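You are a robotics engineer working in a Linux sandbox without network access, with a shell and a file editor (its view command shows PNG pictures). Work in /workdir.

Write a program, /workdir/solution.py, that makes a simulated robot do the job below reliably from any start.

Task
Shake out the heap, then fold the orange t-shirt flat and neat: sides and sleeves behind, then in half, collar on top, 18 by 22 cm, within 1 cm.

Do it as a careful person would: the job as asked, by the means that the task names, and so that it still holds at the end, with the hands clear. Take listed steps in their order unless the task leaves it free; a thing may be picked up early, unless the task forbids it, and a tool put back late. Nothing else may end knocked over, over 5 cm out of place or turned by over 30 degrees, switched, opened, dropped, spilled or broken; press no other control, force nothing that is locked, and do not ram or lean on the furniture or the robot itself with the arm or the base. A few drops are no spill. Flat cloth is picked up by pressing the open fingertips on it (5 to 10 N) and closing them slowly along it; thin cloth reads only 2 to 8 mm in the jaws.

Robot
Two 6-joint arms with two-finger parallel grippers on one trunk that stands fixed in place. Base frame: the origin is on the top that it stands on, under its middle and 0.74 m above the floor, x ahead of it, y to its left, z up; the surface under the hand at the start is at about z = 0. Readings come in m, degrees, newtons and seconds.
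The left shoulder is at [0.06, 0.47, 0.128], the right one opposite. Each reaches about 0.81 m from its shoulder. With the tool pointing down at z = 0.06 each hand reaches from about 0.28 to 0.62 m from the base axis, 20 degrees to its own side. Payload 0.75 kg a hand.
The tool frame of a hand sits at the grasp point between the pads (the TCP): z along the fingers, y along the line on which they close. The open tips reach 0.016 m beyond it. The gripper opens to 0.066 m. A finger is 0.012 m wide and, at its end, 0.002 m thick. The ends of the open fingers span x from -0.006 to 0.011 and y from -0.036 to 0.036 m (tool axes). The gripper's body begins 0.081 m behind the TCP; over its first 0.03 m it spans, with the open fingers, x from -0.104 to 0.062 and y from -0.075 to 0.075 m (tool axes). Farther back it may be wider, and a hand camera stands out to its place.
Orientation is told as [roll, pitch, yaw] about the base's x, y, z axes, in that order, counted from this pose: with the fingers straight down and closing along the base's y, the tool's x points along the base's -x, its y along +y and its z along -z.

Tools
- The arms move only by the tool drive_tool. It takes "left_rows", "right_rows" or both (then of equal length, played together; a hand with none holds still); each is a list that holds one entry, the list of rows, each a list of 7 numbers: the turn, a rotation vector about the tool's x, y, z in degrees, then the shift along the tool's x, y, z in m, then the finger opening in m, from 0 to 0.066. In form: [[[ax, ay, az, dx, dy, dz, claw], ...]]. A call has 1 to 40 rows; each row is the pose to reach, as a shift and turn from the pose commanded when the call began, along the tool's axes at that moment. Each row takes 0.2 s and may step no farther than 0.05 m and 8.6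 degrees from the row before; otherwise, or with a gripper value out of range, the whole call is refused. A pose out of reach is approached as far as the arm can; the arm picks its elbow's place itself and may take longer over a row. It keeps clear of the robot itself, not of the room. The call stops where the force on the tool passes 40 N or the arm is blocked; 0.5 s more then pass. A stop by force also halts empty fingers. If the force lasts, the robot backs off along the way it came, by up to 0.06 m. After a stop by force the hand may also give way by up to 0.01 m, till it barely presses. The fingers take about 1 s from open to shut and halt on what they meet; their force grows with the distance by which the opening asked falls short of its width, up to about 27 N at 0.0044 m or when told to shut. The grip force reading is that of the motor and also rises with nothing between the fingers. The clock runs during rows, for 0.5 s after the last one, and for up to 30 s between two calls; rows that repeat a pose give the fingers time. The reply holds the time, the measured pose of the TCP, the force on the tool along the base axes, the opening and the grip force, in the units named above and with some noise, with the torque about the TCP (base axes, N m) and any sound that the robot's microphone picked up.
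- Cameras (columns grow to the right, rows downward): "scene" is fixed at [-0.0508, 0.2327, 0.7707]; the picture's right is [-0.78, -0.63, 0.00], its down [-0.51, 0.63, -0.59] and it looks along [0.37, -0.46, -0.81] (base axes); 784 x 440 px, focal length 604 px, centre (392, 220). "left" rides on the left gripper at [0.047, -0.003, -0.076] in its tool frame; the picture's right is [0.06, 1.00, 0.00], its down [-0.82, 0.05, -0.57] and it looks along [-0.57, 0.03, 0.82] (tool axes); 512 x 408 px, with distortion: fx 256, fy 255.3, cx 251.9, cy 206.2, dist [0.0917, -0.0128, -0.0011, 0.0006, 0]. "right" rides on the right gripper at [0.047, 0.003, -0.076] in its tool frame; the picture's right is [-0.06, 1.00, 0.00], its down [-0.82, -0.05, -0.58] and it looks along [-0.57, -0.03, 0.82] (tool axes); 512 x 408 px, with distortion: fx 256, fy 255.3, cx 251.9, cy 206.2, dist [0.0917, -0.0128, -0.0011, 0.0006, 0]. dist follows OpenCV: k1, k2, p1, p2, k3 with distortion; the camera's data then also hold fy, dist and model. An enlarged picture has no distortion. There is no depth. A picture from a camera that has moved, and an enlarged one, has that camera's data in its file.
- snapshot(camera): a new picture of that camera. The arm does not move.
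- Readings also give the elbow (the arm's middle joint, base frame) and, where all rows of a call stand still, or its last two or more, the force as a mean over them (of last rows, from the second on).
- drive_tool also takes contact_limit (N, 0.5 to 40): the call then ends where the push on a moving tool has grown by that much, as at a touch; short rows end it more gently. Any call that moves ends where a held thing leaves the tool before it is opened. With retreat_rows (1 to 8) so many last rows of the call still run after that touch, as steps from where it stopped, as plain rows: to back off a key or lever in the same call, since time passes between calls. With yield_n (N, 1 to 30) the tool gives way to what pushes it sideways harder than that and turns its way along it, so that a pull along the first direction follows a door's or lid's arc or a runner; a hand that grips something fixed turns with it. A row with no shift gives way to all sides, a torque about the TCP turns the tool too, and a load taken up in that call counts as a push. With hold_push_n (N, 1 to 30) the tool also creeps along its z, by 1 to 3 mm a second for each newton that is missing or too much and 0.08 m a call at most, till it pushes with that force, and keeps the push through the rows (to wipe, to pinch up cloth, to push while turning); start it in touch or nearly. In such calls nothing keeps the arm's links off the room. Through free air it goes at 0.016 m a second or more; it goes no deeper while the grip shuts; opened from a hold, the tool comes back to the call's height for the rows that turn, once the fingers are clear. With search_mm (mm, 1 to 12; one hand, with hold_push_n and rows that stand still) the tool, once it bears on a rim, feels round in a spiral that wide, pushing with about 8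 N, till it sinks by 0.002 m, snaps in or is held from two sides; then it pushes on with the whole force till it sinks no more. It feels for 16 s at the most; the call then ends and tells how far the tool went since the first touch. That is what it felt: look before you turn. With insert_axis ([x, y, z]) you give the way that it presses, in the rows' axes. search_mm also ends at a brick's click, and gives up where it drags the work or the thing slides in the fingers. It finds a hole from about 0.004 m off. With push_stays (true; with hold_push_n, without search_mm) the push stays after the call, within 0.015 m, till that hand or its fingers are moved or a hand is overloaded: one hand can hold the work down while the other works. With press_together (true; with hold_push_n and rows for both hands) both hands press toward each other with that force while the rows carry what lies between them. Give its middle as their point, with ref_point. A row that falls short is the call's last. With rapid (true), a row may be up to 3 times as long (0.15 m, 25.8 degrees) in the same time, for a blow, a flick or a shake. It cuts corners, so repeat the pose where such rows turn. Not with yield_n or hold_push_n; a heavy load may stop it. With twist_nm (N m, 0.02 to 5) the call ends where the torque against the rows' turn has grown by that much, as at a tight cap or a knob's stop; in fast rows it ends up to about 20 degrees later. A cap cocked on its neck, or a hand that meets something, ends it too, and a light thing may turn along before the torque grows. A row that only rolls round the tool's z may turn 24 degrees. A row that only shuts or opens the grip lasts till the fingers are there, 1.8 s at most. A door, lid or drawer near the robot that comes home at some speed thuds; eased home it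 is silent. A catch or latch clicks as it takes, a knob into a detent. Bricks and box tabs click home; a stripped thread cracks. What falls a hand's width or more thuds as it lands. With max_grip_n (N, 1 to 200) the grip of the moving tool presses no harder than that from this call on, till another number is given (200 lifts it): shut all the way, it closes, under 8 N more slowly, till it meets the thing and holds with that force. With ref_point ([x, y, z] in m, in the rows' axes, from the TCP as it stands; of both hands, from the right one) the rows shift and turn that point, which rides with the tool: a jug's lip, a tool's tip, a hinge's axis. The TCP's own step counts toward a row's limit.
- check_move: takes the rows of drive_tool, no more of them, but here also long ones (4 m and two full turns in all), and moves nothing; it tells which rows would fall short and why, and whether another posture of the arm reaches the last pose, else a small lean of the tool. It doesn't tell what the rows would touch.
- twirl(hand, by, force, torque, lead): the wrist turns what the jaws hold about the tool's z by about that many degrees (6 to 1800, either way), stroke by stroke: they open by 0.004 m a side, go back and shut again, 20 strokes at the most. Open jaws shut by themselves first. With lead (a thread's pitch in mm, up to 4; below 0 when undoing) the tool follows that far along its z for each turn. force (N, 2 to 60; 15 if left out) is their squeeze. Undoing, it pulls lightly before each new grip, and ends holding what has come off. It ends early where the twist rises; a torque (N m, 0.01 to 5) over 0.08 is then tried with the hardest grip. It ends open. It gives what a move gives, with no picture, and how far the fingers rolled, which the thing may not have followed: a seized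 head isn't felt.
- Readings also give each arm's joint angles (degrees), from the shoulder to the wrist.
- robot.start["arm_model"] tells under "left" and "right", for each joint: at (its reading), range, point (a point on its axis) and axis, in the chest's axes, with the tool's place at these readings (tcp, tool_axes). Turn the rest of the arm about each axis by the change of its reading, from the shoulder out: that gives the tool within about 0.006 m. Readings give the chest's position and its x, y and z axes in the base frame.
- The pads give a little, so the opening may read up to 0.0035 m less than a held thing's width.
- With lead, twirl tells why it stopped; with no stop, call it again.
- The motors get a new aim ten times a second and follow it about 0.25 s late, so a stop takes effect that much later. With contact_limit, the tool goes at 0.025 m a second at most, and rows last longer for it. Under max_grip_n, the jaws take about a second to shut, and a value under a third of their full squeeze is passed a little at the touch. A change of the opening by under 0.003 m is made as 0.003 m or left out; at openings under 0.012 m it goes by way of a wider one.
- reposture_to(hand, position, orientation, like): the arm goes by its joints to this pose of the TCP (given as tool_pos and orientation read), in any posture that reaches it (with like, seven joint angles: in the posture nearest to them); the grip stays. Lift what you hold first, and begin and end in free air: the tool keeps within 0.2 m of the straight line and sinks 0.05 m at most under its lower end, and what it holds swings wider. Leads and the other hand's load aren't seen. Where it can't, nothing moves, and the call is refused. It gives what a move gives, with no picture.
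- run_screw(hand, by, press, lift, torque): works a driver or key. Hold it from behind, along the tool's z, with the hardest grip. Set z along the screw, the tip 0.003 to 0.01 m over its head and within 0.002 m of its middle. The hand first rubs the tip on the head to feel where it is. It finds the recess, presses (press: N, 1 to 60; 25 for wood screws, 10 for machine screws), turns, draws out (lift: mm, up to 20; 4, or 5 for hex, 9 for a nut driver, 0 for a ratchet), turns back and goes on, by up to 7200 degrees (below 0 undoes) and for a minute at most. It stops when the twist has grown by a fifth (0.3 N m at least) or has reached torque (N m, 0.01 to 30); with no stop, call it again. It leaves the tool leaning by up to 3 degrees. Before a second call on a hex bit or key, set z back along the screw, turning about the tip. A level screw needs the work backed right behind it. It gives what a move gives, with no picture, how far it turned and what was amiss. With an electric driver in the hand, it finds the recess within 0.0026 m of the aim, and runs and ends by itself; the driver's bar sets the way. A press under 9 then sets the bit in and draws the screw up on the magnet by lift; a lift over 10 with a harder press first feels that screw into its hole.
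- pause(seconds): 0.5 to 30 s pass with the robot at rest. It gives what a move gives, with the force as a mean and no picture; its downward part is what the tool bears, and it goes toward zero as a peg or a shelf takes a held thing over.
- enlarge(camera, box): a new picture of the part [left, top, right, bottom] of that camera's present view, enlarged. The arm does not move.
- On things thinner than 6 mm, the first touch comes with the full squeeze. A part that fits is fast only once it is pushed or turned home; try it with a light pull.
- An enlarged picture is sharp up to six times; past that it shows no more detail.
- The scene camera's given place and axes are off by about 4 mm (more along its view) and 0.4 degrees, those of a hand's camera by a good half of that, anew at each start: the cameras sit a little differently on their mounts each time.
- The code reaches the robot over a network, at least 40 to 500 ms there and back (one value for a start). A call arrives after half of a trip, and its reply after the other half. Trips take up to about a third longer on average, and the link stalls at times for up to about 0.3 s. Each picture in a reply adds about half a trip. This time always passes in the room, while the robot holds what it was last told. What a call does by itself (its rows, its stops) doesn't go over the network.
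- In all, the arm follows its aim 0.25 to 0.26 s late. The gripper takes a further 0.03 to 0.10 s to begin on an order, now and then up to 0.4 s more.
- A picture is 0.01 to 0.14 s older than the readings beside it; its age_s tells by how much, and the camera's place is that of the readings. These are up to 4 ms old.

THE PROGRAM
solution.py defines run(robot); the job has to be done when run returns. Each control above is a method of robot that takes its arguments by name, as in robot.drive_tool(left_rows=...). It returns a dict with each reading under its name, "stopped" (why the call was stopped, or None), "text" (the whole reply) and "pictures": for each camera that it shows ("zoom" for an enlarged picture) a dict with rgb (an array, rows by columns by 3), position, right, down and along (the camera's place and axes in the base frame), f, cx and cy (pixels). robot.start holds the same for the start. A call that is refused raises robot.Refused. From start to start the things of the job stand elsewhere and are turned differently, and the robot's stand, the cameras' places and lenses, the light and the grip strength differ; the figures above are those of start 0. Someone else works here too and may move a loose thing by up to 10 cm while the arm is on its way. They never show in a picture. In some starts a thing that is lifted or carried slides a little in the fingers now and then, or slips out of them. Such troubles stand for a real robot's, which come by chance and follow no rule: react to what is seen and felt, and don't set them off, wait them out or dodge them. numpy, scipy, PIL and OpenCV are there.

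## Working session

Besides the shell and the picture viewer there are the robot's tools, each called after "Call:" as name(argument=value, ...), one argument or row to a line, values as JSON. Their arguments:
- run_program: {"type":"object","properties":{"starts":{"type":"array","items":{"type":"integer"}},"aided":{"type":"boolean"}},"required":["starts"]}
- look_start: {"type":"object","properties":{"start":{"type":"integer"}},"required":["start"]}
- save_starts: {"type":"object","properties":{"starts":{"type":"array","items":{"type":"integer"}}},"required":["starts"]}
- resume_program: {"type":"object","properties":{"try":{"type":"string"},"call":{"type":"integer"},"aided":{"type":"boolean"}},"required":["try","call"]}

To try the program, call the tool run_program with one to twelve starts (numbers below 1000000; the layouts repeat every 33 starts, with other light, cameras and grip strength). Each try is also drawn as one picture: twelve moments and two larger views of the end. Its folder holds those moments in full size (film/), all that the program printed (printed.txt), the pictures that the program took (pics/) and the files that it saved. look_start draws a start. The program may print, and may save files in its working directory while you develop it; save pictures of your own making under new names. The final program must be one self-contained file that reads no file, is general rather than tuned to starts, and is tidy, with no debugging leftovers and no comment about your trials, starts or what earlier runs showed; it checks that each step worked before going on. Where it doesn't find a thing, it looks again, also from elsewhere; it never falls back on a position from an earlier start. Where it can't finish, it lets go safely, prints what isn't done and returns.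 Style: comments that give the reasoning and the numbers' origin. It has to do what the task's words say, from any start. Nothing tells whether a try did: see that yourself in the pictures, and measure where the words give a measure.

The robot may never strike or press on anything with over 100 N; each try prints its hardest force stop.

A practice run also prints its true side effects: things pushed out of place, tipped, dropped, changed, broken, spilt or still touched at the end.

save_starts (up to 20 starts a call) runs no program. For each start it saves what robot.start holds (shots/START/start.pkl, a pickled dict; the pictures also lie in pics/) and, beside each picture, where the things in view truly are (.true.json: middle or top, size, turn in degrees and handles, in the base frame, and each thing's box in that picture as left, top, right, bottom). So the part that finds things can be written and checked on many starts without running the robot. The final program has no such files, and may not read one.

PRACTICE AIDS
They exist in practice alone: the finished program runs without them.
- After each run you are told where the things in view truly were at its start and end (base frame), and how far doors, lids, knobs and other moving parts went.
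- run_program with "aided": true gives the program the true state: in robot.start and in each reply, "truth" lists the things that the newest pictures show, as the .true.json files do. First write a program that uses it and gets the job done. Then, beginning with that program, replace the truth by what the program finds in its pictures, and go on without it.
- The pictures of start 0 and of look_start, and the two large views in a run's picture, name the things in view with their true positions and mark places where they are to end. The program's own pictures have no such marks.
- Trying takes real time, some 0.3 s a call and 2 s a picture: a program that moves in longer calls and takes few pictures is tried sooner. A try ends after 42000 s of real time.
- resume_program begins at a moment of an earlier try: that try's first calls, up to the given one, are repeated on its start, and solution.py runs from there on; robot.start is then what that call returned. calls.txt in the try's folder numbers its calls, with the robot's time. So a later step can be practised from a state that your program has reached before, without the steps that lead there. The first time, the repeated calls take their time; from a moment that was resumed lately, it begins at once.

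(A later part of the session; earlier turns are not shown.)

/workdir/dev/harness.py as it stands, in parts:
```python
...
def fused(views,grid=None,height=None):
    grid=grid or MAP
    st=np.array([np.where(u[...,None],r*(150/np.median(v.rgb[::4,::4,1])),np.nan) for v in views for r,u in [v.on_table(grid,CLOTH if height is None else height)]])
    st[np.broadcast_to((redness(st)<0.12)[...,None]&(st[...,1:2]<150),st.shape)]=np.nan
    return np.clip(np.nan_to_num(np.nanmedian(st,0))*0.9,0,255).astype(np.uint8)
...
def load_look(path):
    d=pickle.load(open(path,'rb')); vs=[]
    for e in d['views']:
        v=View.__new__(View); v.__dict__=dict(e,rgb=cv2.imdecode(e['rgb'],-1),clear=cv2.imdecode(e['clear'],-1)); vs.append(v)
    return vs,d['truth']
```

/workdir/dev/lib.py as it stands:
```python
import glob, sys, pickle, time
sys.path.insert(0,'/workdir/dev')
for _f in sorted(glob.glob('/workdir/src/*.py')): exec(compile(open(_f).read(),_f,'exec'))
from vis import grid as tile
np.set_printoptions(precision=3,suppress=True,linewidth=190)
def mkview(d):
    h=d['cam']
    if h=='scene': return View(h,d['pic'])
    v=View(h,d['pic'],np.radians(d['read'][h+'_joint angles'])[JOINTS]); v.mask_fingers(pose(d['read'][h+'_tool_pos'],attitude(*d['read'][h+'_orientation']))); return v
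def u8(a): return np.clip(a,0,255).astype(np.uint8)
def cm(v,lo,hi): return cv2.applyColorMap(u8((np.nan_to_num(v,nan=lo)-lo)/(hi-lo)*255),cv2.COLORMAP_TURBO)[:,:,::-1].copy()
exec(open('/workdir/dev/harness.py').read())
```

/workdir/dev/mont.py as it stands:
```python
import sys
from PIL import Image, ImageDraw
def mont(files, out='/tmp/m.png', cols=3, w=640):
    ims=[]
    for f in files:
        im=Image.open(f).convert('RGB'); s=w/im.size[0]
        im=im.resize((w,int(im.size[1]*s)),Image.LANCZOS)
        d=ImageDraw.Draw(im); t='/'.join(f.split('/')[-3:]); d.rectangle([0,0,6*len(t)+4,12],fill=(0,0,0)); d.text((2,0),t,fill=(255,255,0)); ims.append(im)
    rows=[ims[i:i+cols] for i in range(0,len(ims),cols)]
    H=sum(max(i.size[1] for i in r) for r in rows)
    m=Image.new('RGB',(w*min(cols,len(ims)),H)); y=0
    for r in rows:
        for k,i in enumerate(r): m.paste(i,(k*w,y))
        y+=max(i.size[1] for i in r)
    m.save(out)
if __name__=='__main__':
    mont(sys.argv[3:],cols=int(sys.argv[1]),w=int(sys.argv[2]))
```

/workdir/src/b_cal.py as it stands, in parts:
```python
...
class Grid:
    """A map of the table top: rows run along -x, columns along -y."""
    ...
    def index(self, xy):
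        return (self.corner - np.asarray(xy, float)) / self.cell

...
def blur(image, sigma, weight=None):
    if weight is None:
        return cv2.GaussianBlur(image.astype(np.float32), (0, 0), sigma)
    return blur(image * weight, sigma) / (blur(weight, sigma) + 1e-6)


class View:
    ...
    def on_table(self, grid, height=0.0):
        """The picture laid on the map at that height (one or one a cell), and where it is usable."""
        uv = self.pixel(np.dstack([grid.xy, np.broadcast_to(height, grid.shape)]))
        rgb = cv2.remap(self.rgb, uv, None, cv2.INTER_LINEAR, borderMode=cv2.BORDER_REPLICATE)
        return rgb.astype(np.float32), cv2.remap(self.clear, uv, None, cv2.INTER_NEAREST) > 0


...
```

```bash
cd /workdir; ls runs | tail -9; cat runs/011_start0/log.txt | cut -c1-230; python3 dev/mont.py 4 402 runs/011_start*/look*flop.png runs/011_start*/look*flat.png
```

```text
010_start21
011_start0
011_start1
011_start13
011_start14
011_start2
011_start20
011_start23
011_start3
#1 reposture_to rows=0  t=1.8 real=5/5 stopped=None
    l tips [200.393 298.059 335.713] off [-85.4 260.3  93.8] F [2.2, -4.5, 4.3] w 0.0659 0.1 lag [  9.8  49.8 -48.5   2.2  -6.6  80.1]
    r tips [ 318.749 -270.396  257.303] off [ 0.1 -0.6  0.4] F [0.6, -0.8, 0.3] w 0.0659 0.1 lag [ 0.   0.   0.   0.  -0.1  0. ]
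#2 reposture_to rows=0  t=3.3 real=3/9 stopped=None
    l tips [200.087 298.586 335.216] off [ 0.7 -3.  -3.7] F [2.3, -4.6, 4.8] w 0.0659 0.1 lag [-0.3 -0.9 -0.1 -0.   0.  -0.5]
    r tips [ 201.435 -300.606  332.437] off [-117.2  -30.8   75.6] F [-0.3, -0.1, -2.6] w 0.0659 0.0 lag [-14.2  12.    2.5   2.2 -20.6  55.8]
#3 drive_tool rows=2 {} t=4.3 real=2/11 stopped=None
    l tips [200.387 298.686 335.116] off [ 1.  -2.9 -3.8] F [1.2, -3.2, 4.4] w 0.0659 0.0 lag [-0.3 -0.9 -0.1 -0.   0.  -0.5]
    r tips [ 201.238 -300.807  332.737] off [ 1.8  0.7 -6.2] F [0.8, -0.3, -3.3] w 0.0659 0.0 lag [ 0.3 -0.8 -0.8 -0.  -0.1 -0.3]
#7 drive_tool rows=11 {} t=7.5 real=6/22 stopped=None
    l tips [197.595 136.353 357.615] off [ 0.7  1.8 -7.6] F [-3.0, 6.3, -6.6] w 0.0659 0.1 lag [ 0.2 -0.1 -1.3  0.1 -0.1  0.2]
    r tips [ 199.157 -134.938  359.007] off [ 2.3 -0.4 -6.2] F [-0.9, -5.2, -5.2] w 0.0659 0.1 lag [ 0.2 -0.6 -0.3  0.2 -0.4  0.4]
#10 drive_tool rows=5 {} t=9.3 real=4/28 stopped=None
    l tips [326.557 126.241 288.254] off [-0.8  0.4 -6.5] F [-7.5, 5.9, -6.4] w 0.0659 0.0 lag [-0.1 -0.5 -0.5  0.1 -0.4 -0.2]
    r tips [ 325.691 -121.809  286.855] off [-1.6  4.1 -7.9] F [-8.2, -7.0, -6.8] w 0.0659 0.0 lag [-0.6 -1.  -0.1  0.1 -0.1 -0.8]
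#13 drive_tool rows=16 {} t=13.4 real=8/38 stopped=None
    l tips [417.082 169.178 246.804] off [-2.8 -0.9 -7.1] F [-10.2, 8.1, -7.1] w 0.0659 0.2 lag [-0.2 -0.3 -1.  -0.2  0.1 -0.3]
    r tips [ 416.392 -169.565  245.805] off [-3.5  0.5 -8.1] F [-9.0, -7.9, -6.9] w 0.0659 0.0 lag [-0.3 -0.1 -1.6 -0.   0.1 -0.5]
   truth {'centre': [0.208, -0.078, 0.032], 'corners': [[0.246, -0.199, 0.008], [0.303, -0.129, 0.002], [0.144, 0.026, 0.004], [0.111, -0.02, 0.004]], 'top_z': 0.111, 'own_corners': [[0.128, -0.077, 0.001], [0.201, -0.074, 0.001],
   look015_heap area 0.0288 matches 3558 offsets [-1.8 -0.3  0.4  5.6 -0.8  1.9] [ 1.   0.3 -0.1 -3.4  0.7 -0.2]
depth 0.002 steps 1
#16 drive_tool rows=9 {} t=21.8 real=17/65 stopped=None
    l tips [153.413   5.294 117.076] off [ -0.2   2.9 -12.9] F [1.1, -10.3, 0.6] w 0.0451 0.0 lag [ 0.1 -1.3 -0.3 -0.3 -0.3  0.6]
    r tips [ 255.696 -182.095  121.548] off [-0.2 -2.2 -8.5] F [5.2, 5.4, -1.1] w 0.0451 0.2 lag [ 0.1 -1.1 -0.3  0.3  0.   0.1]
#17 drive_tool rows=5 {} t=23.4 real=12/77 stopped=None
    l tips [154.279   3.671  22.837] off [ 0.7  1.3 -2.2] F [0.9, -1.4, 3.6] w 0.0451 0.0 lag [ 0.1 -0.4  0.4  0.1 -0.8 -0.1]
    r tips [ 255.215 -180.678   24.003] off [-0.7 -0.8 -1. ] F [0.4, -0.4, 2.6] w 0.0451 0.0 lag [-0.  -0.2  0.   0.2 -0.3 -0.3]
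#18 drive_tool rows=5 {} t=25.0 real=34/111 stopped=None
    l tips [153.74    2.796   2.709] off [0.2 0.4 4.7] F [-0.1, 3.6, 16.1] w 0.0444 0.2 lag [ 0.   0.3  0.6  0.  -1.4  0.2]
    r tips [ 255.613 -181.18     1.956] off [-0.3 -1.1  3.9] F [-3.2, -4.5, 19.0] w 0.0437 0.0 lag [ 0.3  0.6  0.1  0.1 -1.   0.1]
#19 drive_tool rows=2 {} t=27.6 real=67/178 stopped=None
    l tips [145.156  -2.012   2.647] off [-8.4 -4.4  4.6] F [-3.9, 5.1, 9.2] w 0.0033 26.9 lag [-0.9  0.2  0.6 -0.5 -0.4  0.2]
    r tips [ 255.934 -180.644    1.975] off [ 0.1 -0.6  4. ] F [-0.7, -4.9, 17.6] w 0.0041 26.9 lag [ 0.2  0.6  0.  -0.  -0.6 -0.2]
#20 drive_tool rows=4 {} t=29.0 real=29/207 stopped=None
    l tips [152.135   6.915  77.885] off [ -1.5   4.5 -20.1] F [0.3, 0.5, -4.5] w 0.0033 27.1 lag [-0.2 -2.  -0.6  0.3  0.1 -0.4]
    r tips [ 249.84  -185.396   84.066] off [ -6.   -5.3 -13.9] F [0.3, -0.9, -5.2] w 0.0041 27.1 lag [-0.2 -1.1 -1.5  0.2  0.4 -0.2]
#21 drive_tool rows=13 {} t=32.3 real=77/284 stopped=None
    l tips [303.435 203.428 451.311] off [ 3.4 -1.6 -8.7] F [-5.5, 1.9, -8.6] w 0.0033 27.5 lag [-0.3 -0.7 -0.6  0.6  0.   0.4]
    r tips [ 298.391 -205.233  453.391] off [-1.6 -0.2 -6.6] F [-6.0, -0.8, -8.4] w 0.0041 26.7 lag [-0.3  0.1 -1.   0.6 -0.4 -0.1]
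#22 drive_tool rows=3 {} t=33.5 real=23/307 stopped=None
    l tips [306.506 211.575 451.758] off [ 6.5 -3.4 -8.2] F [6.3, -3.8, 6.3] w 0.0033 26.6 lag [-0.4 -1.3 -0.1  0.6  0.1 -0.1]
    r tips [ 301.693 -213.499  454.178] off [ 1.7  1.5 -5.8] F [3.8, 3.7, 5.5] w 0.0041 27.0 lag [-0.3 -0.6 -0.3  0.3 -0.4 -0.3]
#23 drive_tool rows=3 {} t=34.6 real=23/329 stopped=None
    l tips [304.015 221.483 452.55 ] off [ 4.  -3.5 -7.5] F [2.6, -3.9, 1.9] w 0.0033 26.5 lag [-0.6 -1.1 -0.   0.5 -0.1 -0.2]
    r tips [ 302.533 -223.599  454.656] off [ 2.5  1.4 -5.3] F [5.5, 3.4, 5.7] w 0.0041 26.7 lag [-0.2 -0.8  0.1  0.2 -0.6 -0.4]
#24 drive_tool rows=3 {} t=35.8 real=23/352 stopped=None
    l tips [304.99  230.273 453.837] off [ 5.  -4.7 -6.2] F [5.6, -5.6, 6.2] w 0.0033 26.6 lag [-0.9 -1.3  0.3  0.5  0.2 -0.7]
    r tips [ 301.805 -231.852  454.752] off [ 1.8  3.1 -5.2] F [5.5, 4.0, 6.6] w 0.0041 27.1 lag [-0.6 -0.9  0.   0.3 -0.4 -0.6]
#25 drive_tool rows=3 {} t=37.0 real=23/376 stopped=None
    l tips [303.481 240.608 454.653] off [ 3.5 -4.4 -5.3] F [5.7, -5.2, 5.0] w 0.0033 27.1 lag [-0.8 -1.1  0.1  0.3  0.2 -0.4]
    r tips [ 302.741 -241.021  454.163] off [ 2.7  4.  -5.8] F [5.3, 5.7, 6.4] w 0.0041 26.7 lag [-0.8 -1.  -0.1  0.4 -0.  -0.5]
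#27 drive_tool rows=1 {} t=37.9 real=15/393 stopped=None
    l tips [302.05  227.57  453.735] off [ 2.1  2.6 -6.3] F [-5.3, 2.7, -8.2] w 0.0033 27.0 lag [ 0.6 -0.4 -0.6 -0.2 -0.8  0.5]
    r tips [ 299.86  -225.539  453.89 ] off [-0.1 -0.5 -6.1] F [-4.0, -1.1, -7.6] w 0.0041 26.8 lag [-0.   0.1 -1.1  0.2 -0.2  0.3]
#28 drive_tool rows=5 {'rapid': True} t=39.6 real=31/424 stopped=None
    l tips [307.719 223.869 451.666] off [ 7.7 -1.1 -8.3] F [-5.8, 0.6, -8.3] w 0.0033 26.9 lag [ 0.1 -1.1 -0.4  0.3  0.2  0.1]
    r tips [ 300.739 -228.666  449.793] off [  0.8  -3.7 -10.2] F [-4.8, 0.5, -7.4] w 0.0041 27.3 lag [ 0.6  0.2 -2.   0.2 -0.6  0.7]
#30 drive_tool rows=23 {} t=45.0 real=111/537 stopped=None
    l tips [219.479 234.24   19.832] off [-0.5  4.2 -5.2] F [4.3, -4.4, -1.7] w 0.0033 27.1 lag [ 0.6 -0.8 -0.4 -0.1  0.1  0.6]
    r tips [ 219.512 -230.583   21.843] off [-0.5 -0.6 -3.2] F [4.8, 5.1, -1.7] w 0.0037 26.8 lag [ 0.  -1.   0.3  0.1 -0.4 -0.1]
#31 drive_tool rows=4 {} t=47.0 real=24/561 stopped=None
    l tips [217.627 234.134 134.733] off [ -2.4   4.1 -10.2] F [0.9, 1.6, -4.4] w 0.0448 0.1 lag [ 0.1 -0.8 -1.1  0.2  0.2  0.1]
    r tips [ 218.971 -232.863  133.044] off [ -1.   -2.9 -11.9] F [-0.4, 0.1, -3.0] w 0.0448 0.1 lag [ 0.3 -1.4 -1.  -0.1  0.4  0.8]
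#32 drive_tool rows=6 {} t=48.8 real=4/565 stopped=None
    l tips [192.435 292.937 339.023] off [ 1.3 -0.5  0.7] F [-2.0, 4.0, -6.2] w 0.0655 0.0 lag [ 0.2 -1.   0.9 -0.  -1.   0.4]
    r tips [ 202.25  -306.525  331.33 ] off [-2.   0.4 -7.5] F [-2.0, -5.7, -6.3] w 0.0655 0.1 lag [-0.5  0.3 -1.9 -0.1  0.8 -0.3]
#36 drive_tool rows=11 {} t=52.0 real=6/575 stopped=None
    l tips [192.971 130.611 367.541] off [ 2.4  0.6 -5.8] F [-2.8, 6.5, -5.7] w 0.0655 0.0 lag [ 0.1 -0.6 -0.2  0.3 -0.6  0. ]
    r tips [ 202.202 -138.557  351.232] off [ 1.1 -0.5 -8. ] F [-3.8, -6.3, -6.4] w 0.0655 0.1 lag [ 0.  -0.3 -1.1  0.2  0.   0. ]
#39 drive_tool rows=5 {} t=53.8 real=3/579 stopped=None
    l tips [324.274 123.602 290.603] off [ -0.1   2.8 -11.8] F [-4.9, 3.7, -2.8] w 0.0655 0.0 lag [ 0.3  0.2 -2.7  0.1  0.9  0.2]
    r tips [ 327.32  -134.049  280.776] off [-1.9 -4.1 -8.3] F [-7.7, -6.3, -6.8] w 0.0655 0.0 lag [ 0.2  0.5 -2.4  0.   0.5  0.2]
#42 drive_tool rows=16 {} t=57.9 real=7/588 stopped=None
    l tips [415.071 163.806 248.89 ] off [-2.7 -1.3 -6.6] F [-7.8, 6.7, -6.1] w 0.0655 0.0 lag [-0.4 -0.5 -0.6  0.1 -0.2 -0.3]
    r tips [ 417.723 -171.114  244.13 ] off [-3.2  2.8 -7.8] F [-10.7, -8.1, -8.2] w 0.0655 0.2 lag [-0.5 -0.8 -0.4 -0.1 -0.4 -0.2]
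   truth {'centre': [0.301, 0.001, 0.007], 'corners': [[0.481, -0.167, 0.009], [0.496, 0.145, 0.006], [0.21, 0.248, 0.009], [0.207, -0.235, 0.005]], 'top_z': 0.027, 'own_corners': [[0.496, 0.145, 0.006], [0.481, -0.167, 0.009], [0
   look044_flop area 0.1010 matches 3155 offsets [-1.8 -0.3  0.3  5.6 -0.7  2. ] [ 1.   0.3 -0.  -3.4  0.7 -0.2]
#45 drive_tool rows=5 {} t=62.5 real=9/602 stopped=None
    l tips [473.031 121.639 126.48 ] off [-4.8  0.8 -3.5] F [-3.6, 3.0, 1.6] w 0.0448 0.1 lag [-0.3  0.3 -1.4  0.1  0.1 -0.5]
    r tips [ 470.442 -148.459  125.83 ] off [-0.3  1.4 -4.2] F [0.4, -0.2, 3.7] w 0.0448 0.1 lag [-0.3 -1.   1.   0.3 -0.9 -0.5]
#46 drive_tool rows=5 {} t=64.1 real=9/611 stopped=None
    l tips [474.81  121.736  18.947] off [-3.1  0.9 -6.1] F [0.7, -0.5, 3.5] w 0.0448 0.0 lag [-0.2 -0.3 -0.6  0.1  0.2 -0.2]
    r tips [ 467.107 -150.03    20.988] off [-3.7 -0.2 -4. ] F [0.6, 1.1, 3.4] w 0.0448 0.0 lag [-0.4 -0.1 -0.6  0.3  0.  -0.3]
#47 drive_tool rows=5 {} t=65.7 real=29/640 stopped=None
    l tips [476.73  120.203   2.276] off [-1.1 -0.6  4.3] F [-9.9, 6.3, 12.0] w 0.0448 1.0 lag [-0.2  0.   0.7  0.  -1.1 -0.4]
    r tips [ 468.499 -149.439    0.836] off [-2.2  0.5  2.8] F [0.7, 1.0, 13.3] w 0.0451 1.1 lag [-0.2  0.5 -0.4 -0.  -0.   0. ]
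#48 drive_tool rows=2 {} t=71.4 real=116/756 stopped=None
    l tips [477.729 118.615   2.352] off [-0.1 -2.2  4.3] F [3.1, -2.8, 13.0] w 0.0044 7.8 lag [-0.1  0.1  0.6 -0.3 -0.6 -0.4]
    r tips [ 468.725 -148.398    0.959] off [-2.   1.5  2.9] F [3.4, 1.9, 13.1] w 0.0026 27.1 lag [-0.1  0.6 -0.5 -0.4  0.3  0.3]
#49 drive_tool rows=3 {} t=72.6 real=26/782 stopped=None
    l tips [446.089 120.863  39.462] off [ -1.7   0.  -18.5] F [9.7, -9.0, -0.7] w 0.0044 7.2 lag [ 0.  -2.4  0.6 -0.3 -0.2  0.5]
    r tips [ 438.111 -149.711   40.308] off [ -2.6   0.2 -17.7] F [9.2, 7.3, -1.3] w 0.0026 26.8 lag [-0.2 -2.  -0.2 -0.   0.3 -0. ]
#50 drive_tool rows=14 {} t=76.1 real=53/835 stopped=None
    l tips [254.06  132.846 479.412] off [  4.1  -2.5 -10.6] F [-2.4, 3.2, -6.6] w 0.0044 7.3 lag [-0.1 -0.7 -0.8  0.6 -0.2  0. ]
    r tips [ 254.481 -135.885  480.789] off [ 4.5 -0.5 -9.2] F [-2.0, -0.3, -5.7] w 0.0026 27.1 lag [ 0.5 -0.4 -0.8  0.1 -0.6  0.3]
#52 drive_tool rows=27 {} t=82.3 real=91/927 stopped=None
    l tips [521.012 135.814  10.81 ] off [-9.   0.4 -9.2] F [-10.5, 5.2, 0.5] w 0.0044 7.1 lag [-0.4 -0.2 -1.5 -0.1  0.1 -0.4]
    r tips [ 521.709 -132.449   10.832] off [-8.3  2.9 -9.2] F [-10.7, -4.5, 0.0] w 0.0026 26.9 lag [-0.6 -0.5 -0.7  0.1 -0.1 -0.4]
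#53 drive_tool rows=4 {} t=84.1 real=22/949 stopped=None
    l tips [525.277 135.992 113.617] off [ -4.7   0.6 -26.4] F [0.0, -0.8, -4.2] w 0.0444 0.0 lag [-0.2 -1.7 -1.7 -0.   0.5  0.6]
    r tips [ 525.128 -134.895  113.397] off [ -4.8   0.5 -26.6] F [-0.1, -0.4, -3.3] w 0.0451 0.0 lag [-0.3 -1.9 -1.4  0.1  0.3  0.2]
#54 drive_tool rows=11 {} t=86.9 real=6/955 stopped=None
    l tips [189.302 291.725 334.639] off [-1.9 -1.7 -3.8] F [4.4, -3.2, 4.2] w 0.0659 0.0 lag [-0.6 -0.2 -0.7 -0.1  0.2 -0.3]
    r tips [ 207.881 -307.804  333.388] off [ 3.7 -0.8 -5.4] F [3.9, 3.6, 4.8] w 0.0659 0.1 lag [ 1.  -0.3 -0.9 -0.2  0.4  1.2]
#58 drive_tool rows=11 {} t=90.1 real=5/963 stopped=None
    l tips [192.421 130.731 367.091] off [ 1.8  0.8 -6.3] F [-3.4, 5.4, -6.0] w 0.0659 0.1 lag [ 0.2 -0.3 -0.7  0.2 -0.2  0.5]
    r tips [ 204.2   -141.411  351.753] off [ 3.1 -3.3 -7.4] F [-2.7, -6.0, -6.4] w 0.0659 0.0 lag [ 0.7 -0.  -1.3  0.  -0.1  0.5]
#61 drive_tool rows=5 {} t=91.9 real=3/968 stopped=None
    l tips [325.318 120.721 295.381] off [ 0.9 -0.  -7. ] F [-6.0, 3.9, -3.9] w 0.0659 0.0 lag [ 0.1 -0.8 -0.3 -0.1 -0.3 -0.5]
    r tips [ 326.232 -131.576  280.223] off [-3.  -1.5 -8.8] F [-7.5, -6.5, -6.2] w 0.0659 0.2 lag [-0.3  0.2 -2.1  0.2  0.4 -0.2]
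#64 drive_tool rows=16 {} t=96.0 real=9/979 stopped=None
    l tips [415.154 163.243 248.196] off [-2.7 -1.8 -7.3] F [-9.7, 7.1, -5.7] w 0.0659 0.0 lag [-0.4 -0.7 -0.3 -0.  -0.4 -0.5]
    r tips [ 418.044 -174.271  244.484] off [-2.9 -0.2 -7.5] F [-10.7, -8.2, -6.7] w 0.0659 0.0 lag [-0.2 -0.3 -1.2 -0.1 -0.1 -0.1]
   truth {'centre': [0.335, 0.012, 0.006], 'corners': [[0.187, -0.149, 0.008], [0.533, -0.146, 0.008], [0.54, 0.163, 0.013], [0.196, 0.181, 0.016]], 'top_z': 0.032, 'own_corners': [[0.539, 0.163, 0.002], [0.533, -0.146, 0.008], [0
   look066_flat area 0.1295 matches 3457 offsets [-1.8 -0.3  0.4  5.6 -0.7  2. ] [ 1.1  0.3 -0.  -3.4  0.7 -0.2]
```

View /tmp/m.png

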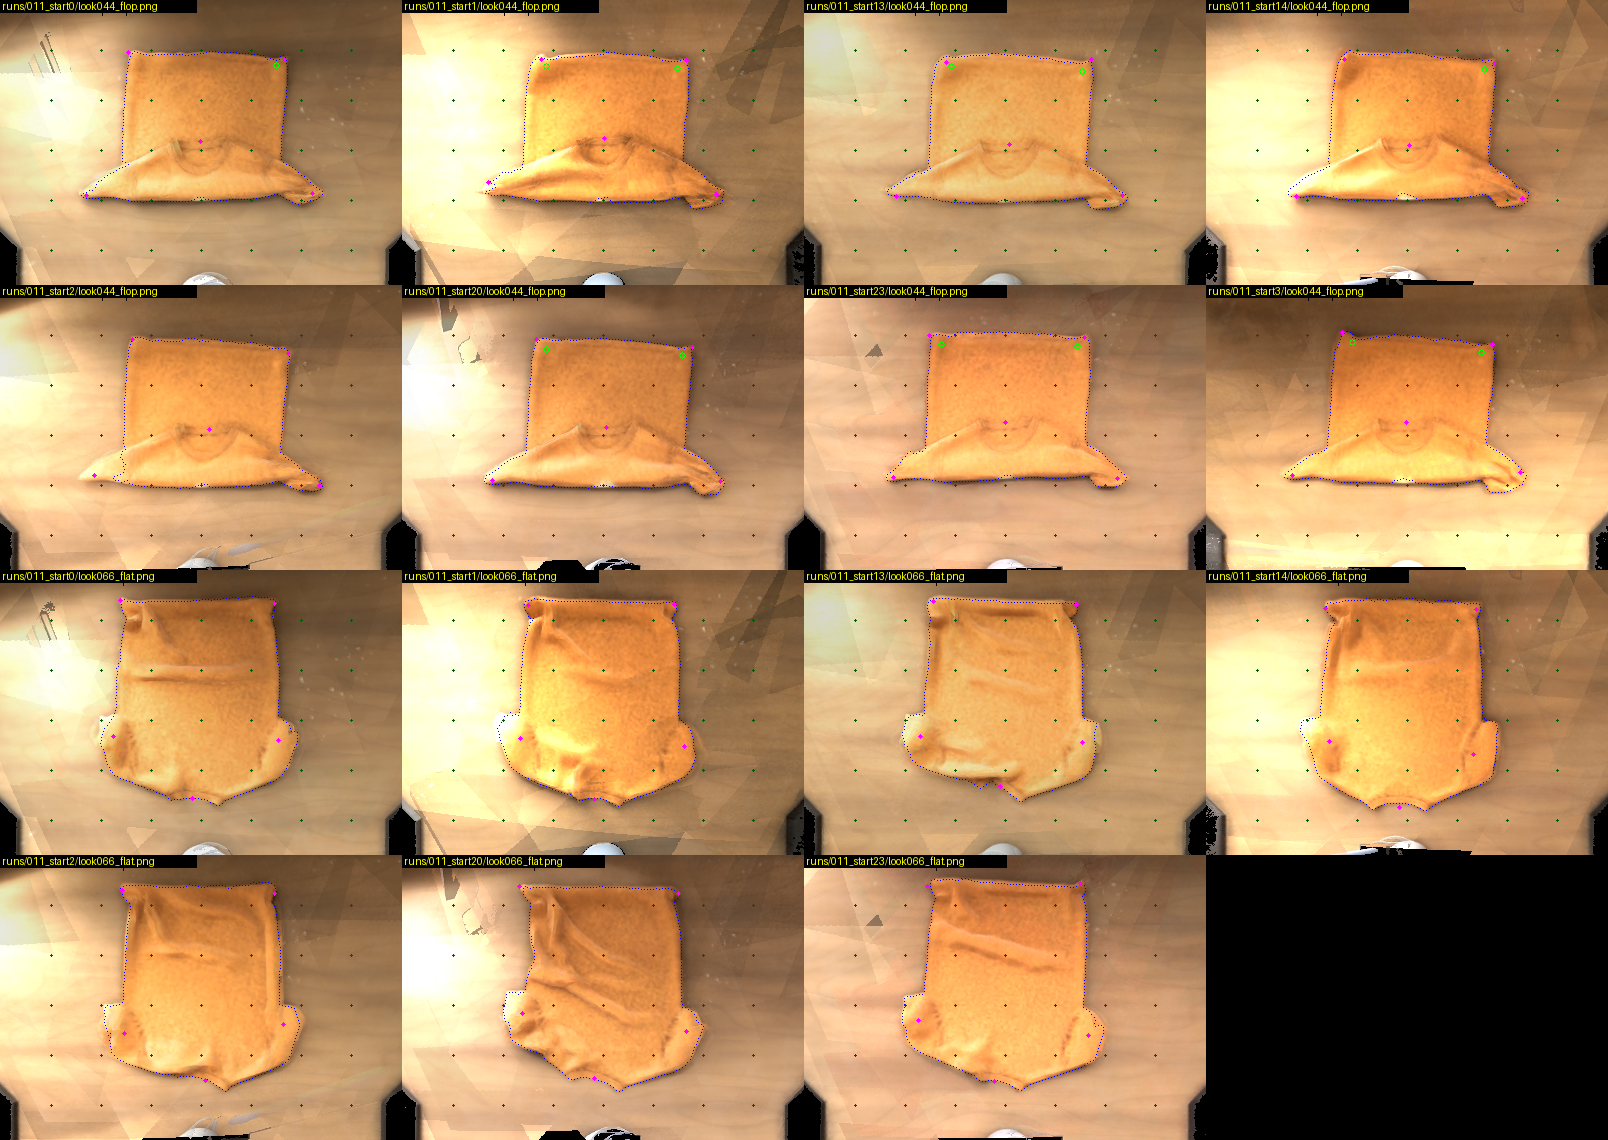

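```bash
cd /workdir; for s in 0 1 2 3 13 14 20 23; do d=runs/011_start$s; echo "== $s $(grep depth $d/log.txt) $(stat -c %y $d/state/1.pkl | cut -c12-19) $(stat -c %y $d/log.txt| cut -c12-19)"; grep -A2 -E "^#(18|19|20|47|48|49) " $d/log.txt | grep -v "^--" | cut -c1-125 | sed -e 's/drive_tool//' -e 's/tips//' ; done | grep -v "^#\(18\|20\|47\|49\)" | head -130
```

```text
== 0 depth 0.002 steps 1 10:29:11 10:45:29
    l  [153.74    2.796   2.709] off [0.2 0.4 4.7] F [-0.1, 3.6, 16.1] w 0.0444 0.2 lag [ 0.   0.3  0.6  0.  -1.4  0.2]
    r  [ 255.613 -181.18     1.956] off [-0.3 -1.1  3.9] F [-3.2, -4.5, 19.0] w 0.0437 0.0 lag [ 0.3  0.6  0.1  0.1 -1.  
#19  rows=2 {} t=27.6 real=67/178 stopped=None
    l  [145.156  -2.012   2.647] off [-8.4 -4.4  4.6] F [-3.9, 5.1, 9.2] w 0.0033 26.9 lag [-0.9  0.2  0.6 -0.5 -0.4  0.2
    r  [ 255.934 -180.644    1.975] off [ 0.1 -0.6  4. ] F [-0.7, -4.9, 17.6] w 0.0041 26.9 lag [ 0.2  0.6  0.  -0.  -0.6
    l  [152.135   6.915  77.885] off [ -1.5   4.5 -20.1] F [0.3, 0.5, -4.5] w 0.0033 27.1 lag [-0.2 -2.  -0.6  0.3  0.1 -
    r  [ 249.84  -185.396   84.066] off [ -6.   -5.3 -13.9] F [0.3, -0.9, -5.2] w 0.0041 27.1 lag [-0.2 -1.1 -1.5  0.2  0
    l  [476.73  120.203   2.276] off [-1.1 -0.6  4.3] F [-9.9, 6.3, 12.0] w 0.0448 1.0 lag [-0.2  0.   0.7  0.  -1.1 -0.4
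    r  [ 468.499 -149.439    0.836] off [-2.2  0.5  2.8] F [0.7, 1.0, 13.3] w 0.0451 1.1 lag [-0.2  0.5 -0.4 -0.  -0.   0
#48  rows=2 {} t=71.4 real=116/756 stopped=None
    l  [477.729 118.615   2.352] off [-0.1 -2.2  4.3] F [3.1, -2.8, 13.0] w 0.0044 7.8 lag [-0.1  0.1  0.6 -0.3 -0.6 -0.4
    r  [ 468.725 -148.398    0.959] off [-2.   1.5  2.9] F [3.4, 1.9, 13.1] w 0.0026 27.1 lag [-0.1  0.6 -0.5 -0.4  0.3  
    l  [446.089 120.863  39.462] off [ -1.7   0.  -18.5] F [9.7, -9.0, -0.7] w 0.0044 7.2 lag [ 0.  -2.4  0.6 -0.3 -0.2  
    r  [ 438.111 -149.711   40.308] off [ -2.6   0.2 -17.7] F [9.2, 7.3, -1.3] w 0.0026 26.8 lag [-0.2 -2.  -0.2 -0.   0.
== 1 depth 0.006 steps 1 10:29:20 10:48:08
    l  [219.977  77.779   3.336] off [0.8 1.8 9.3] F [-3.5, 10.5, 27.9] w 0.0439 0.0 lag [ 0.1  1.4  0.1 -0.2 -1.5  0.5]
    r  [388.151 -54.384   2.499] off [ 1.3 -2.2  8.5] F [-0.4, -3.9, 19.1] w 0.0434 0.1 lag [ 0.3  0.6  0.5  0.1 -1.3 -0.
#19  rows=2 {} t=34.0 real=62/216 stopped=None
    l  [218.304  73.611   3.506] off [-0.8 -2.4  9.5] F [-4.3, 9.5, 20.4] w 0.0035 32.8 lag [-0.4  1.3  0.1  0.4 -0.5 -0.
    r  [388.232 -54.147   2.508] off [ 1.4 -1.9  8.5] F [-9.0, -11.1, 16.7] w 0.0038 32.9 lag [ 0.3  0.7  0.3 -0.2 -1.1 -
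    l  [215.574  82.117  77.231] off [ -3.6   6.1 -16.8] F [-1.2, 0.7, -4.9] w 0.0034 32.9 lag [-0.4 -1.5 -1.1  0.4  0.  
    r  [385.092 -58.159  69.652] off [ -1.7  -5.9 -24.4] F [0.6, -0.3, -4.3] w 0.0038 33.1 lag [ 0.2 -1.8 -1.4  0.1  0.5 
    l  [467.55  113.378   4.425] off [-0.5 -1.2 10.4] F [3.6, -1.5, 18.8] w 0.0454 1.9 lag [-0.2  1.1 -0.   0.2 -0.5 -0.4
    r  [ 464.186 -146.959    2.781] off [-0.3  1.2  8.8] F [-0.1, 0.8, 16.4] w 0.0455 1.7 lag [-0.1  0.6  0.7  0.  -1.1 -
#48  rows=2 {} t=87.8 real=107/880 stopped=None
    l  [468.035 112.988   4.339] off [-0.  -1.6 10.3] F [-0.1, -0.1, 17.6] w 0.005 8.2 lag [-0.1  1.1 -0.1 -0.2 -0.2 -0.4
    r  [ 464.492 -146.226    2.586] off [-0.   1.9  8.6] F [-5.7, -3.0, 13.8] w 0.0046 20.7 lag [-0.1  0.7  0.4 -0.2 -0.7
    l  [436.296 115.398  36.18 ] off [ -1.7   0.8 -17.8] F [11.0, -8.9, -1.3] w 0.0048 7.7 lag [ 0.1 -1.9 -0.2 -0.1  0.5 
    r  [ 432.241 -148.511   37.361] off [ -2.3  -0.4 -16.6] F [9.4, 8.1, -1.8] w 0.0046 19.9 lag [-0.2 -2.1  0.2 -0.   0.
== 2 depth 0.002 steps 4 10:30:50 10:49:54
    l  [133.574 166.822   1.636] off [ 0.2 -0.9  3.6] F [-0.3, 0.9, 14.8] w 0.0451 0.1 lag [ 0.   0.7  0.1 -0.3 -0.4  0.8
    r  [274.568   8.994   1.367] off [ 3.5 -3.3  3.4] F [0.1, -1.9, 14.6] w 0.044 0.1 lag [ 0.5  0.2  0.5  0.4 -1.3 -0.4]
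#19  rows=5 {} t=39.8 real=152/301 stopped=None
    l  [136.424 167.213   1.754] off [ 3.  -0.5  3.8] F [0.8, 2.8, 14.3] w 0.0038 9.4 lag [ 0.5  0.7  0.1  0.1 -0.3  0.4]
    r  [275.549  10.575   1.227] off [ 4.5 -1.7  3.2] F [0.0, -2.1, 11.8] w 0.0043 32.6 lag [ 0.5  0.2  0.4  0.3 -0.6 -0.
    l  [133.002 175.434  87.742] off [ -0.4   7.7 -10.3] F [-0.9, 0.2, -4.8] w 0.0035 9.1 lag [-0.1 -0.7 -1.1  0.3 -0.2 -
    r  [271.245   6.553  75.714] off [  0.2  -5.7 -22.3] F [4.3, 5.8, -3.9] w 0.0043 33.0 lag [ 0.3 -2.  -0.8  0.1 -0.1  
    l  [474.929 119.079   3.518] off [-0.1 -0.6  5.5] F [1.9, -1.7, 13.1] w 0.0454 0.5 lag [-0.1  0.4  0.3  0.1 -0.6 -0.3
    r  [ 455.81  -150.592    3.886] off [0.2 0.6 5.9] F [0.1, -0.1, 14.3] w 0.0451 0.5 lag [-0.2  0.6  0.1  0.2 -0.3 -0.4
#48  rows=5 {} t=95.1 real=120/940 stopped=None
    l  [475.214 118.396   3.476] off [ 0.2 -1.3  5.5] F [2.0, -0.3, 13.8] w 0.0043 11.6 lag [-0.   0.4  0.2 -0.1 -0.3 -0.
    r  [ 456.139 -149.313    3.894] off [0.6 1.8 5.9] F [-1.6, -1.0, 11.8] w 0.0038 33.0 lag [-0.1  0.5  0.3 -0.2 -0.3 -0
    l  [441.736 120.944  38.315] off [ -3.3   1.3 -19.7] F [8.8, -7.0, -2.5] w 0.0041 10.7 lag [-0.1 -2.  -0.3 -0.2  0.3 
    r  [ 424.724 -151.7     41.916] off [ -0.8  -0.5 -16.1] F [8.6, 6.9, -2.3] w 0.0038 33.1 lag [ 0.1 -2.2  0.4 -0.3 -0.
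== 3 depth 0.006 steps 4 10:29:20 10:41:37
    l  [220.057  87.688   1.979] off [-0.1  1.   8. ] F [-3.3, 8.7, 24.0] w 0.044 0.0 lag [-0.   1.   0.3 -0.3 -1.4  0.5]
    r  [383.827 -45.414   2.231] off [ 1.7 -0.1  8.2] F [2.1, -0.1, 17.2] w 0.0456 2.1 lag [ 0.1  0.5  0.7  0.  -1.1 -0.8
#19  rows=5 {} t=37.6 real=167/310 stopped=None
    l  [219.1    84.834   1.708] off [-1.1 -1.8  7.7] F [-4.4, 5.4, 21.6] w 0.0064 8.6 lag [-0.2  1.   0.2 -0.1 -0.6  0.2
    r  [383.165 -43.919   2.396] off [1.  1.4 8.4] F [-1.3, -2.6, 15.0] w 0.0045 7.4 lag [ 0.1  0.5  0.6 -0.3 -0.8 -0.6]
    l  [217.638  93.813  76.229] off [ -2.6   7.2 -17.8] F [-0.2, -0.6, -6.3] w 0.0045 3.6 lag [-0.  -1.5 -1.3  0.2  0.4 
    r  [379.435 -50.538  68.957] off [ -2.7  -5.3 -25. ] F [-0.3, -0.8, -4.9] w 0.0045 6.8 lag [ 0.1 -2.1 -0.9  0.1  0.1 
== 13 depth 0.006 steps 1 10:29:15 10:48:17
    l  [308.742 111.278   2.42 ] off [-0.4  2.6  8.4] F [-5.6, 10.0, 26.7] w 0.0438 0.0 lag [ 0.2  1.2  0.1  0.3 -1.5 -0.
    r  [345.884 -99.342   0.286] off [ 1.6 -3.7  6.3] F [-2.1, -5.2, 19.8] w 0.044 0.0 lag [ 0.4  0.9 -0.   0.4 -0.9 -0.8
#19  rows=2 {} t=35.5 real=144/293 stopped=None
    l  [310.496 109.042   2.202] off [1.4 0.3 8.2] F [-5.6, 9.7, 21.5] w 0.0048 7.8 lag [ 0.3  1.1  0.1 -0.3 -0.8 -0. ]
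    r  [345.715 -97.355   0.681] off [ 1.4 -1.7  6.7] F [-1.8, -4.6, 18.9] w 0.0043 33.6 lag [ 0.4  0.8 -0.  -0.3 -0.5  0
    l  [305.417 114.     77.164] off [ -3.7   5.3 -16.8] F [0.5, 0.2, -5.5] w 0.0039 4.6 lag [-0.1 -1.5 -0.9  0.4  0.1 -0
    r  [ 339.771 -100.792   74.279] off [ -4.5  -5.2 -19.7] F [1.1, -0.3, -5.3] w 0.0043 32.7 lag [ 0.1 -1.7 -1.  -0.2  0
    l  [466.176 106.282   3.286] off [-1.5 -2.7  9.3] F [3.5, -2.4, 18.6] w 0.0456 1.9 lag [-0.3  0.9  0.1 -0.  -0.6 -0.2
    r  [ 460.395 -153.138    2.424] off [1.5 0.6 8.4] F [2.9, 1.7, 18.2] w 0.0454 1.3 lag [-0.   0.6  0.8  0.2 -0.9 -0.4]
#48  rows=2 {} t=87.7 real=96/909 stopped=None
    l  [466.529 105.605   3.256] off [-1.2 -3.4  9.2] F [-2.8, 1.4, 15.9] w 0.0059 4.8 lag [-0.2  0.9  0.1 -0.3 -0.4 -0.1
    r  [ 462.482 -151.257    2.68 ] off [3.6 2.5 8.7] F [1.6, 2.5, 17.2] w 0.0076 4.7 lag [-0.   0.7  0.5  0.   0.1 -0.1]
    l  [434.086 109.042  34.236] off [ -3.6   0.1 -19.8] F [11.9, -10.2, -1.4] w 0.0057 4.9 lag [-0.1 -1.9 -0.5 -0.4  0.7
    r  [ 426.085 -153.049   37.68 ] off [ -2.8   0.7 -16.3] F [9.1, 7.4, -2.0] w 0.0034 31.4 lag [-0.2 -2.   0.3 -0.  -0.
== 14 depth 0.002 steps 4 10:29:20 10:47:17
    l  [244.21   37.56    2.623] off [1.4 3.1 4.6] F [-1.1, 3.9, 18.1] w 0.0448 0.0 lag [ 0.2  0.6  0.1  0.5 -1.2 -0.3]
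    r  [ 282.998 -172.458    2.669] off [ 0.5 -1.3  4.7] F [-1.6, -5.7, 18.7] w 0.0443 0.2 lag [ 0.2  0.6  0.3  0.3 -1.2 
#19  rows=5 {} t=31.6 real=151/263 stopped=None
    l  [245.719  35.4     2.858] off [2.9 0.9 4.8] F [-2.5, 6.0, 13.9] w 0.0038 9.6 lag [ 0.2  0.5  0.1  0.3 -0.5 -0.2]
    r  [ 282.148 -170.789    2.458] off [-0.3  0.4  4.4] F [-2.8, -4.5, 16.9] w 0.0041 33.1 lag [ 0.   0.8  0.   0.1 -0.6
    l  [241.62   41.603  76.955] off [ -1.2   7.1 -21.1] F [-0.3, 0.9, -5.3] w 0.0035 8.5 lag [ 0.2 -1.9 -1.  -0.   0.   
    r  [ 277.179 -176.195   85.124] off [ -5.3  -5.  -12.9] F [0.1, -0.4, -4.5] w 0.0038 33.1 lag [ 0.  -1.  -1.3 -0.2  0
    l  [476.932 105.681   3.611] off [-0.3 -1.8  5.6] F [5.8, -4.5, 15.3] w 0.0454 0.7 lag [-0.3  0.5  0.2  0.  -0.3 -0.5
    r  [ 461.085 -151.72     2.87 ] off [-0.3  1.6  4.9] F [-1.9, -1.2, 12.0] w 0.0443 0.1 lag [-0.1  0.4  0.4  0.  -0.6 
#48  rows=5 {} t=79.0 real=121/868 stopped=None
    l  [476.601 105.86    3.587] off [-0.6 -1.6  5.6] F [-7.1, 4.6, 10.8] w 0.0043 12.1 lag [-0.2  0.5  0.1 -0.1 -0.4 -0.
    r  [ 463.182 -149.959    3.066] off [1.8 3.4 5.1] F [-1.3, -0.5, 10.3] w 0.0032 8.0 lag [-0.1  0.4  0.4 -0.1  0.  -0.
    l  [445.416 109.007  38.812] off [ -1.8   1.5 -19.2] F [12.5, -10.6, -0.3] w 0.0041 10.6 lag [ 0.1 -2.1 -0.  -0.1  0.
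    r  [ 429.483 -154.29    41.508] off [ -1.9  -1.  -16.5] F [9.6, 7.6, -0.8] w 0.0027 5.2 lag [ 0.  -2.  -0.  -0.1  0.1
== 20 depth 0.002 steps 1 10:30:48 10:49:01
    l  [186.941 107.276   1.259] off [-0.2  2.2  3.2] F [-0.5, 3.9, 15.1] w 0.0445 0.1 lag [-0.1  0.5  0.1  0.1 -1.1 -0. 
    r  [322.637 -56.158   1.685] off [2.1 0.1 3.7] F [2.8, 1.9, 15.0] w 0.0454 1.0 lag [ 0.3  0.2  0.5 -0.1 -0.6 -0.3]
#19  rows=2 {} t=34.2 real=130/260 stopped=None
    l  [185.645 105.359   1.196] off [-1.5  0.3  3.2] F [-2.7, 4.4, 13.3] w 0.0045 6.1 lag [-0.3  0.5 -0.   0.1 -0.6 -0. 
    r  [320.344 -54.351   1.69 ] off [-0.2  1.9  3.7] F [-1.0, -2.1, 12.8] w 0.0042 24.9 lag [-0.1  0.2  0.4 -0.1 -0.4 -0
    l  [184.033 109.758  83.195] off [ -3.1   4.7 -14.8] F [-1.2, -1.0, -4.1] w 0.0038 4.3 lag [-0.3 -1.5 -0.8  0.1  0.2 
    r  [315.344 -60.317  76.005] off [ -5.2  -4.1 -22. ] F [-0.1, -0.6, -5.3] w 0.004 25.2 lag [-0.1 -1.9 -1.1 -0.1  0.1 
    l  [471.437 112.182   2.529] off [-0.  -1.   4.5] F [-3.1, 3.4, 10.3] w 0.0446 0.5 lag [-0.2  0.4  0.1  0.1 -0.2 -0.3
    r  [ 458.915 -156.962    1.967] off [-0.2  0.6  4. ] F [-2.1, -0.7, 11.7] w 0.0442 0.1 lag [-0.1  0.4  0.1  0.2 -0.3 
#48  rows=2 {} t=85.5 real=92/874 stopped=None
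    l  [471.212 112.371   2.438] off [-0.3 -0.8  4.4] F [-1.0, 0.9, 11.5] w 0.0061 3.3 lag [-0.1  0.4 -0.1  0.  -0.1 -0.3
    r  [ 461.24  -154.653    2.056] off [2.2 2.9 4. ] F [4.7, 3.2, 12.4] w 0.0038 8.2 lag [-0.   0.4  0.1 -0.2  0.5 -0.1]
    l  [439.292 115.123  38.684] off [ -2.2   1.9 -19.3] F [12.1, -8.9, -2.2] w 0.0035 24.8 lag [-0.  -2.  -0.1 -0.   0.3
    r  [ 426.384 -158.337   41.249] off [ -2.7  -0.7 -16.8] F [10.9, 7.1, -2.4] w 0.0034 7.5 lag [-0.1 -1.6 -0.6 -0.   0.
== 23 depth 0.006 steps 4 10:29:12 10:45:27
    l  [297.843 120.701   1.746] off [1.7 3.6 7.7] F [-4.5, 8.6, 24.9] w 0.0445 0.0 lag [ 0.4  1.1  0.3  0.9 -1.8 -1.1]
    r  [365.933 -78.083   3.34 ] off [1.8 2.4 9.3] F [-0.3, -0.7, 16.4] w 0.0455 1.6 lag [ 0.2  0.8  0.5 -0.3 -0.7 -0.2]
#19  rows=5 {} t=28.3 real=46/176 stopped=stopped in row 2 (left hand): the held thing left the tool; the commanded
    l  [301.267 120.521   1.87 ] off [5.1 3.4 7.9] F [1.9, -1.2, 3.0] w 0.023 0.3 lag [ 0.8  1.1  0.   0.5 -0.8 -0.2]
    r  [365.247 -75.247   3.784] off [1.1 5.2 9.8] F [1.2, -0.1, 0.9] w 0.0225 0.0 lag [-0.   0.8  0.5 -0.8 -0.3 -0.1]
    l  [298.086 122.077  93.591] off [-3.2  1.4 -8.2] F [0.0, -0.3, -5.0] w 0.0035 7.3 lag [-0.2 -0.5 -0.8 -0.2  0.5  0.3
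    r  [363.305 -77.606  91.091] off [ -1.7  -2.  -12.9] F [1.1, -0.2, -5.0] w 0.0053 5.4 lag [ 0.  -1.2 -0.4 -0.  -0.1  
    l  [484.348 126.008   3.43 ] off [ 2.3 -2.6  9.4] F [-2.9, 3.3, 8.2] w 0.0455 1.2 lag [ 0.1  0.5  0.8 -0.3 -0.7 -0.4]
    r  [ 479.705 -140.014    3.336] off [1.2 4.1 9.3] F [3.8, 2.0, 8.0] w 0.0452 0.7 lag [-0.3  0.6  0.7  0.  -0.5 -0.6]
#48  rows=5 {} t=74.8 real=134/749 stopped=None
    l  [484.3   124.926   3.392] off [ 2.3 -3.7  9.4] F [2.9, -2.3, 8.7] w 0.0053 4.1 lag [ 0.1  0.6  0.6 -0.6 -0.3 -0.1]
    r  [ 479.804 -139.681    3.144] off [1.3 4.5 9.1] F [-2.4, -1.0, 6.9] w 0.0043 7.9 lag [-0.3  0.6  0.7 -0.1 -0.4 -0.3
    l  [451.469 126.268  44.766] off [-0.6 -2.3 -9.2] F [10.4, -9.8, -1.4] w 0.005 3.6 lag [ 0.1 -1.3  0.4 -0.7  0.1  0.5
    r  [ 449.145 -141.627   46.271] off [ 0.6  2.5 -7.7] F [10.6, 8.9, -1.9] w 0.0043 8.0 lag [-0.1 -1.4  0.9 -0.2 -0.2  
```

View /workdir/runs/011_start14/film.png

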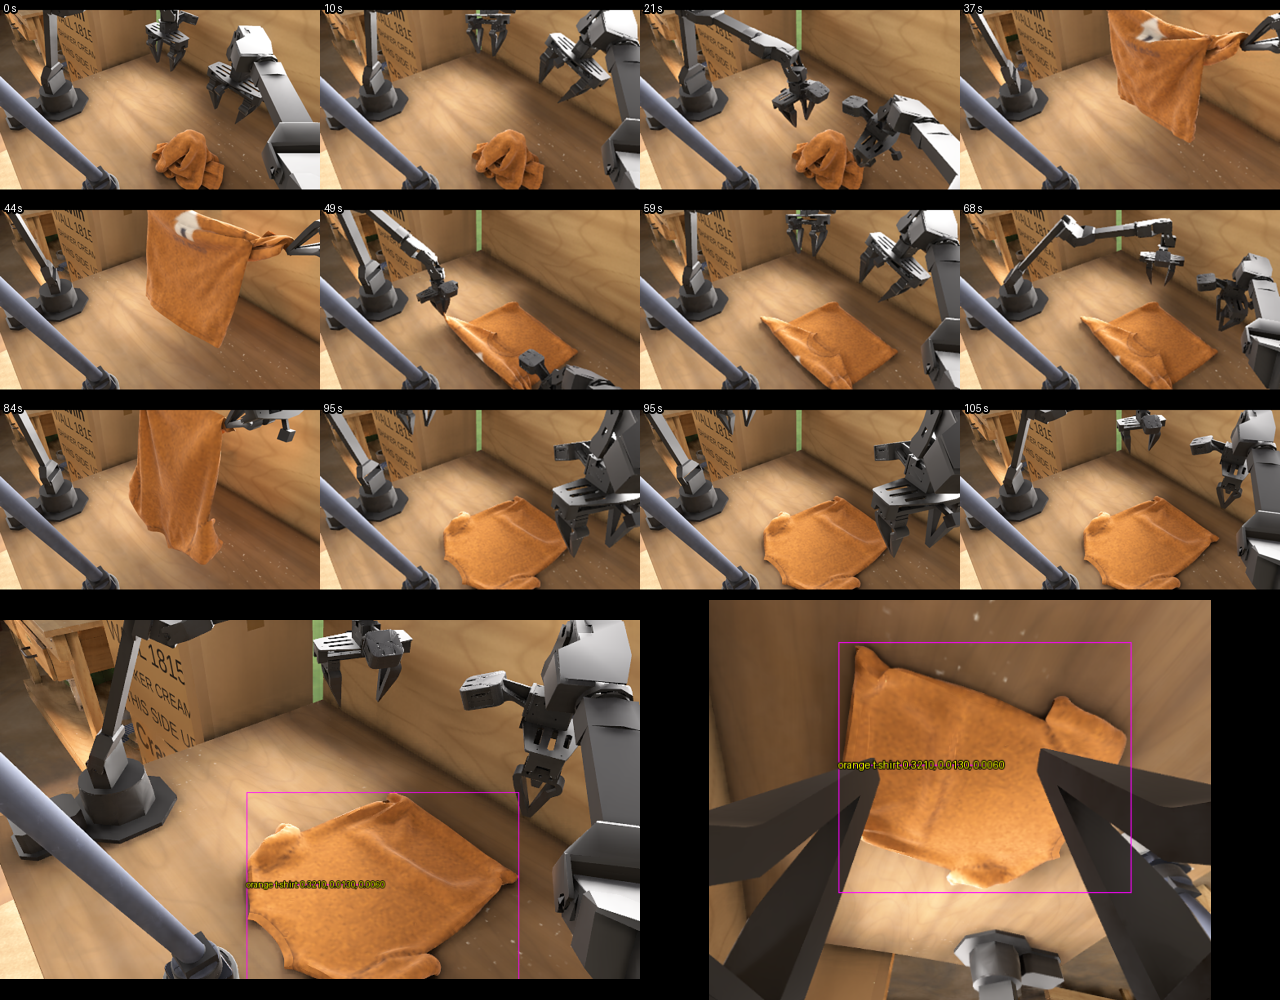

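```bash
cd /workdir; cat > dev/zoom.py <<'E'
import sys,warnings; sys.path.insert(0,'/workdir/dev')
from lib import *
# zoom.py x0 x1 y0 y1 height cols viewindex|f files...
x0,x1,y0,y1,h=map(float,sys.argv[1:6]); cols=int(sys.argv[6]); g=Grid(max((y1-y0)*cols/1600,0.0005),(x0,x1),(y0,y1)); ims=[]
for f in sys.argv[8:]:
    vs,t=load_look(f)
    for k in sys.argv[7].split(','):
        if k=='f': im=fused(vs,g,h)
        else:
            rgb,u=vs[int(k)].on_table(g,h); im=u8(rgb*u[...,None])
        L=im[...,1].astype(np.float32); im=u8(im*0.9+(1.2*(L-blur(L,0.012/g.cell)))[...,None])
        if t:
            for m in list(t[0]['own_corners'])+[t[0]['neck']]: cv2.circle(im,tuple(g.index(m[:2]).round().astype(int)[::-1].tolist()),3,(255,0,255),-1)
        for x in np.arange(0,0.6,0.05):
            for y in np.arange(-0.35,0.36,0.05): cv2.circle(im,tuple(g.index((x,y)).round().astype(int)[::-1].tolist()),1,(0,90,0),-1)
        cv2.putText(im,f.replace('runs/','')[:-4],(3,12),0,0.45,(0,0,0)); ims.append(im)
tile(ims,cols)
E
python3 dev/zoom.py 0.16 0.38 -0.28 0.28 0.012 2 3,4 runs/011_start{0,23,13,3}/look044_flop.pkl
```

```text
(no output)
```

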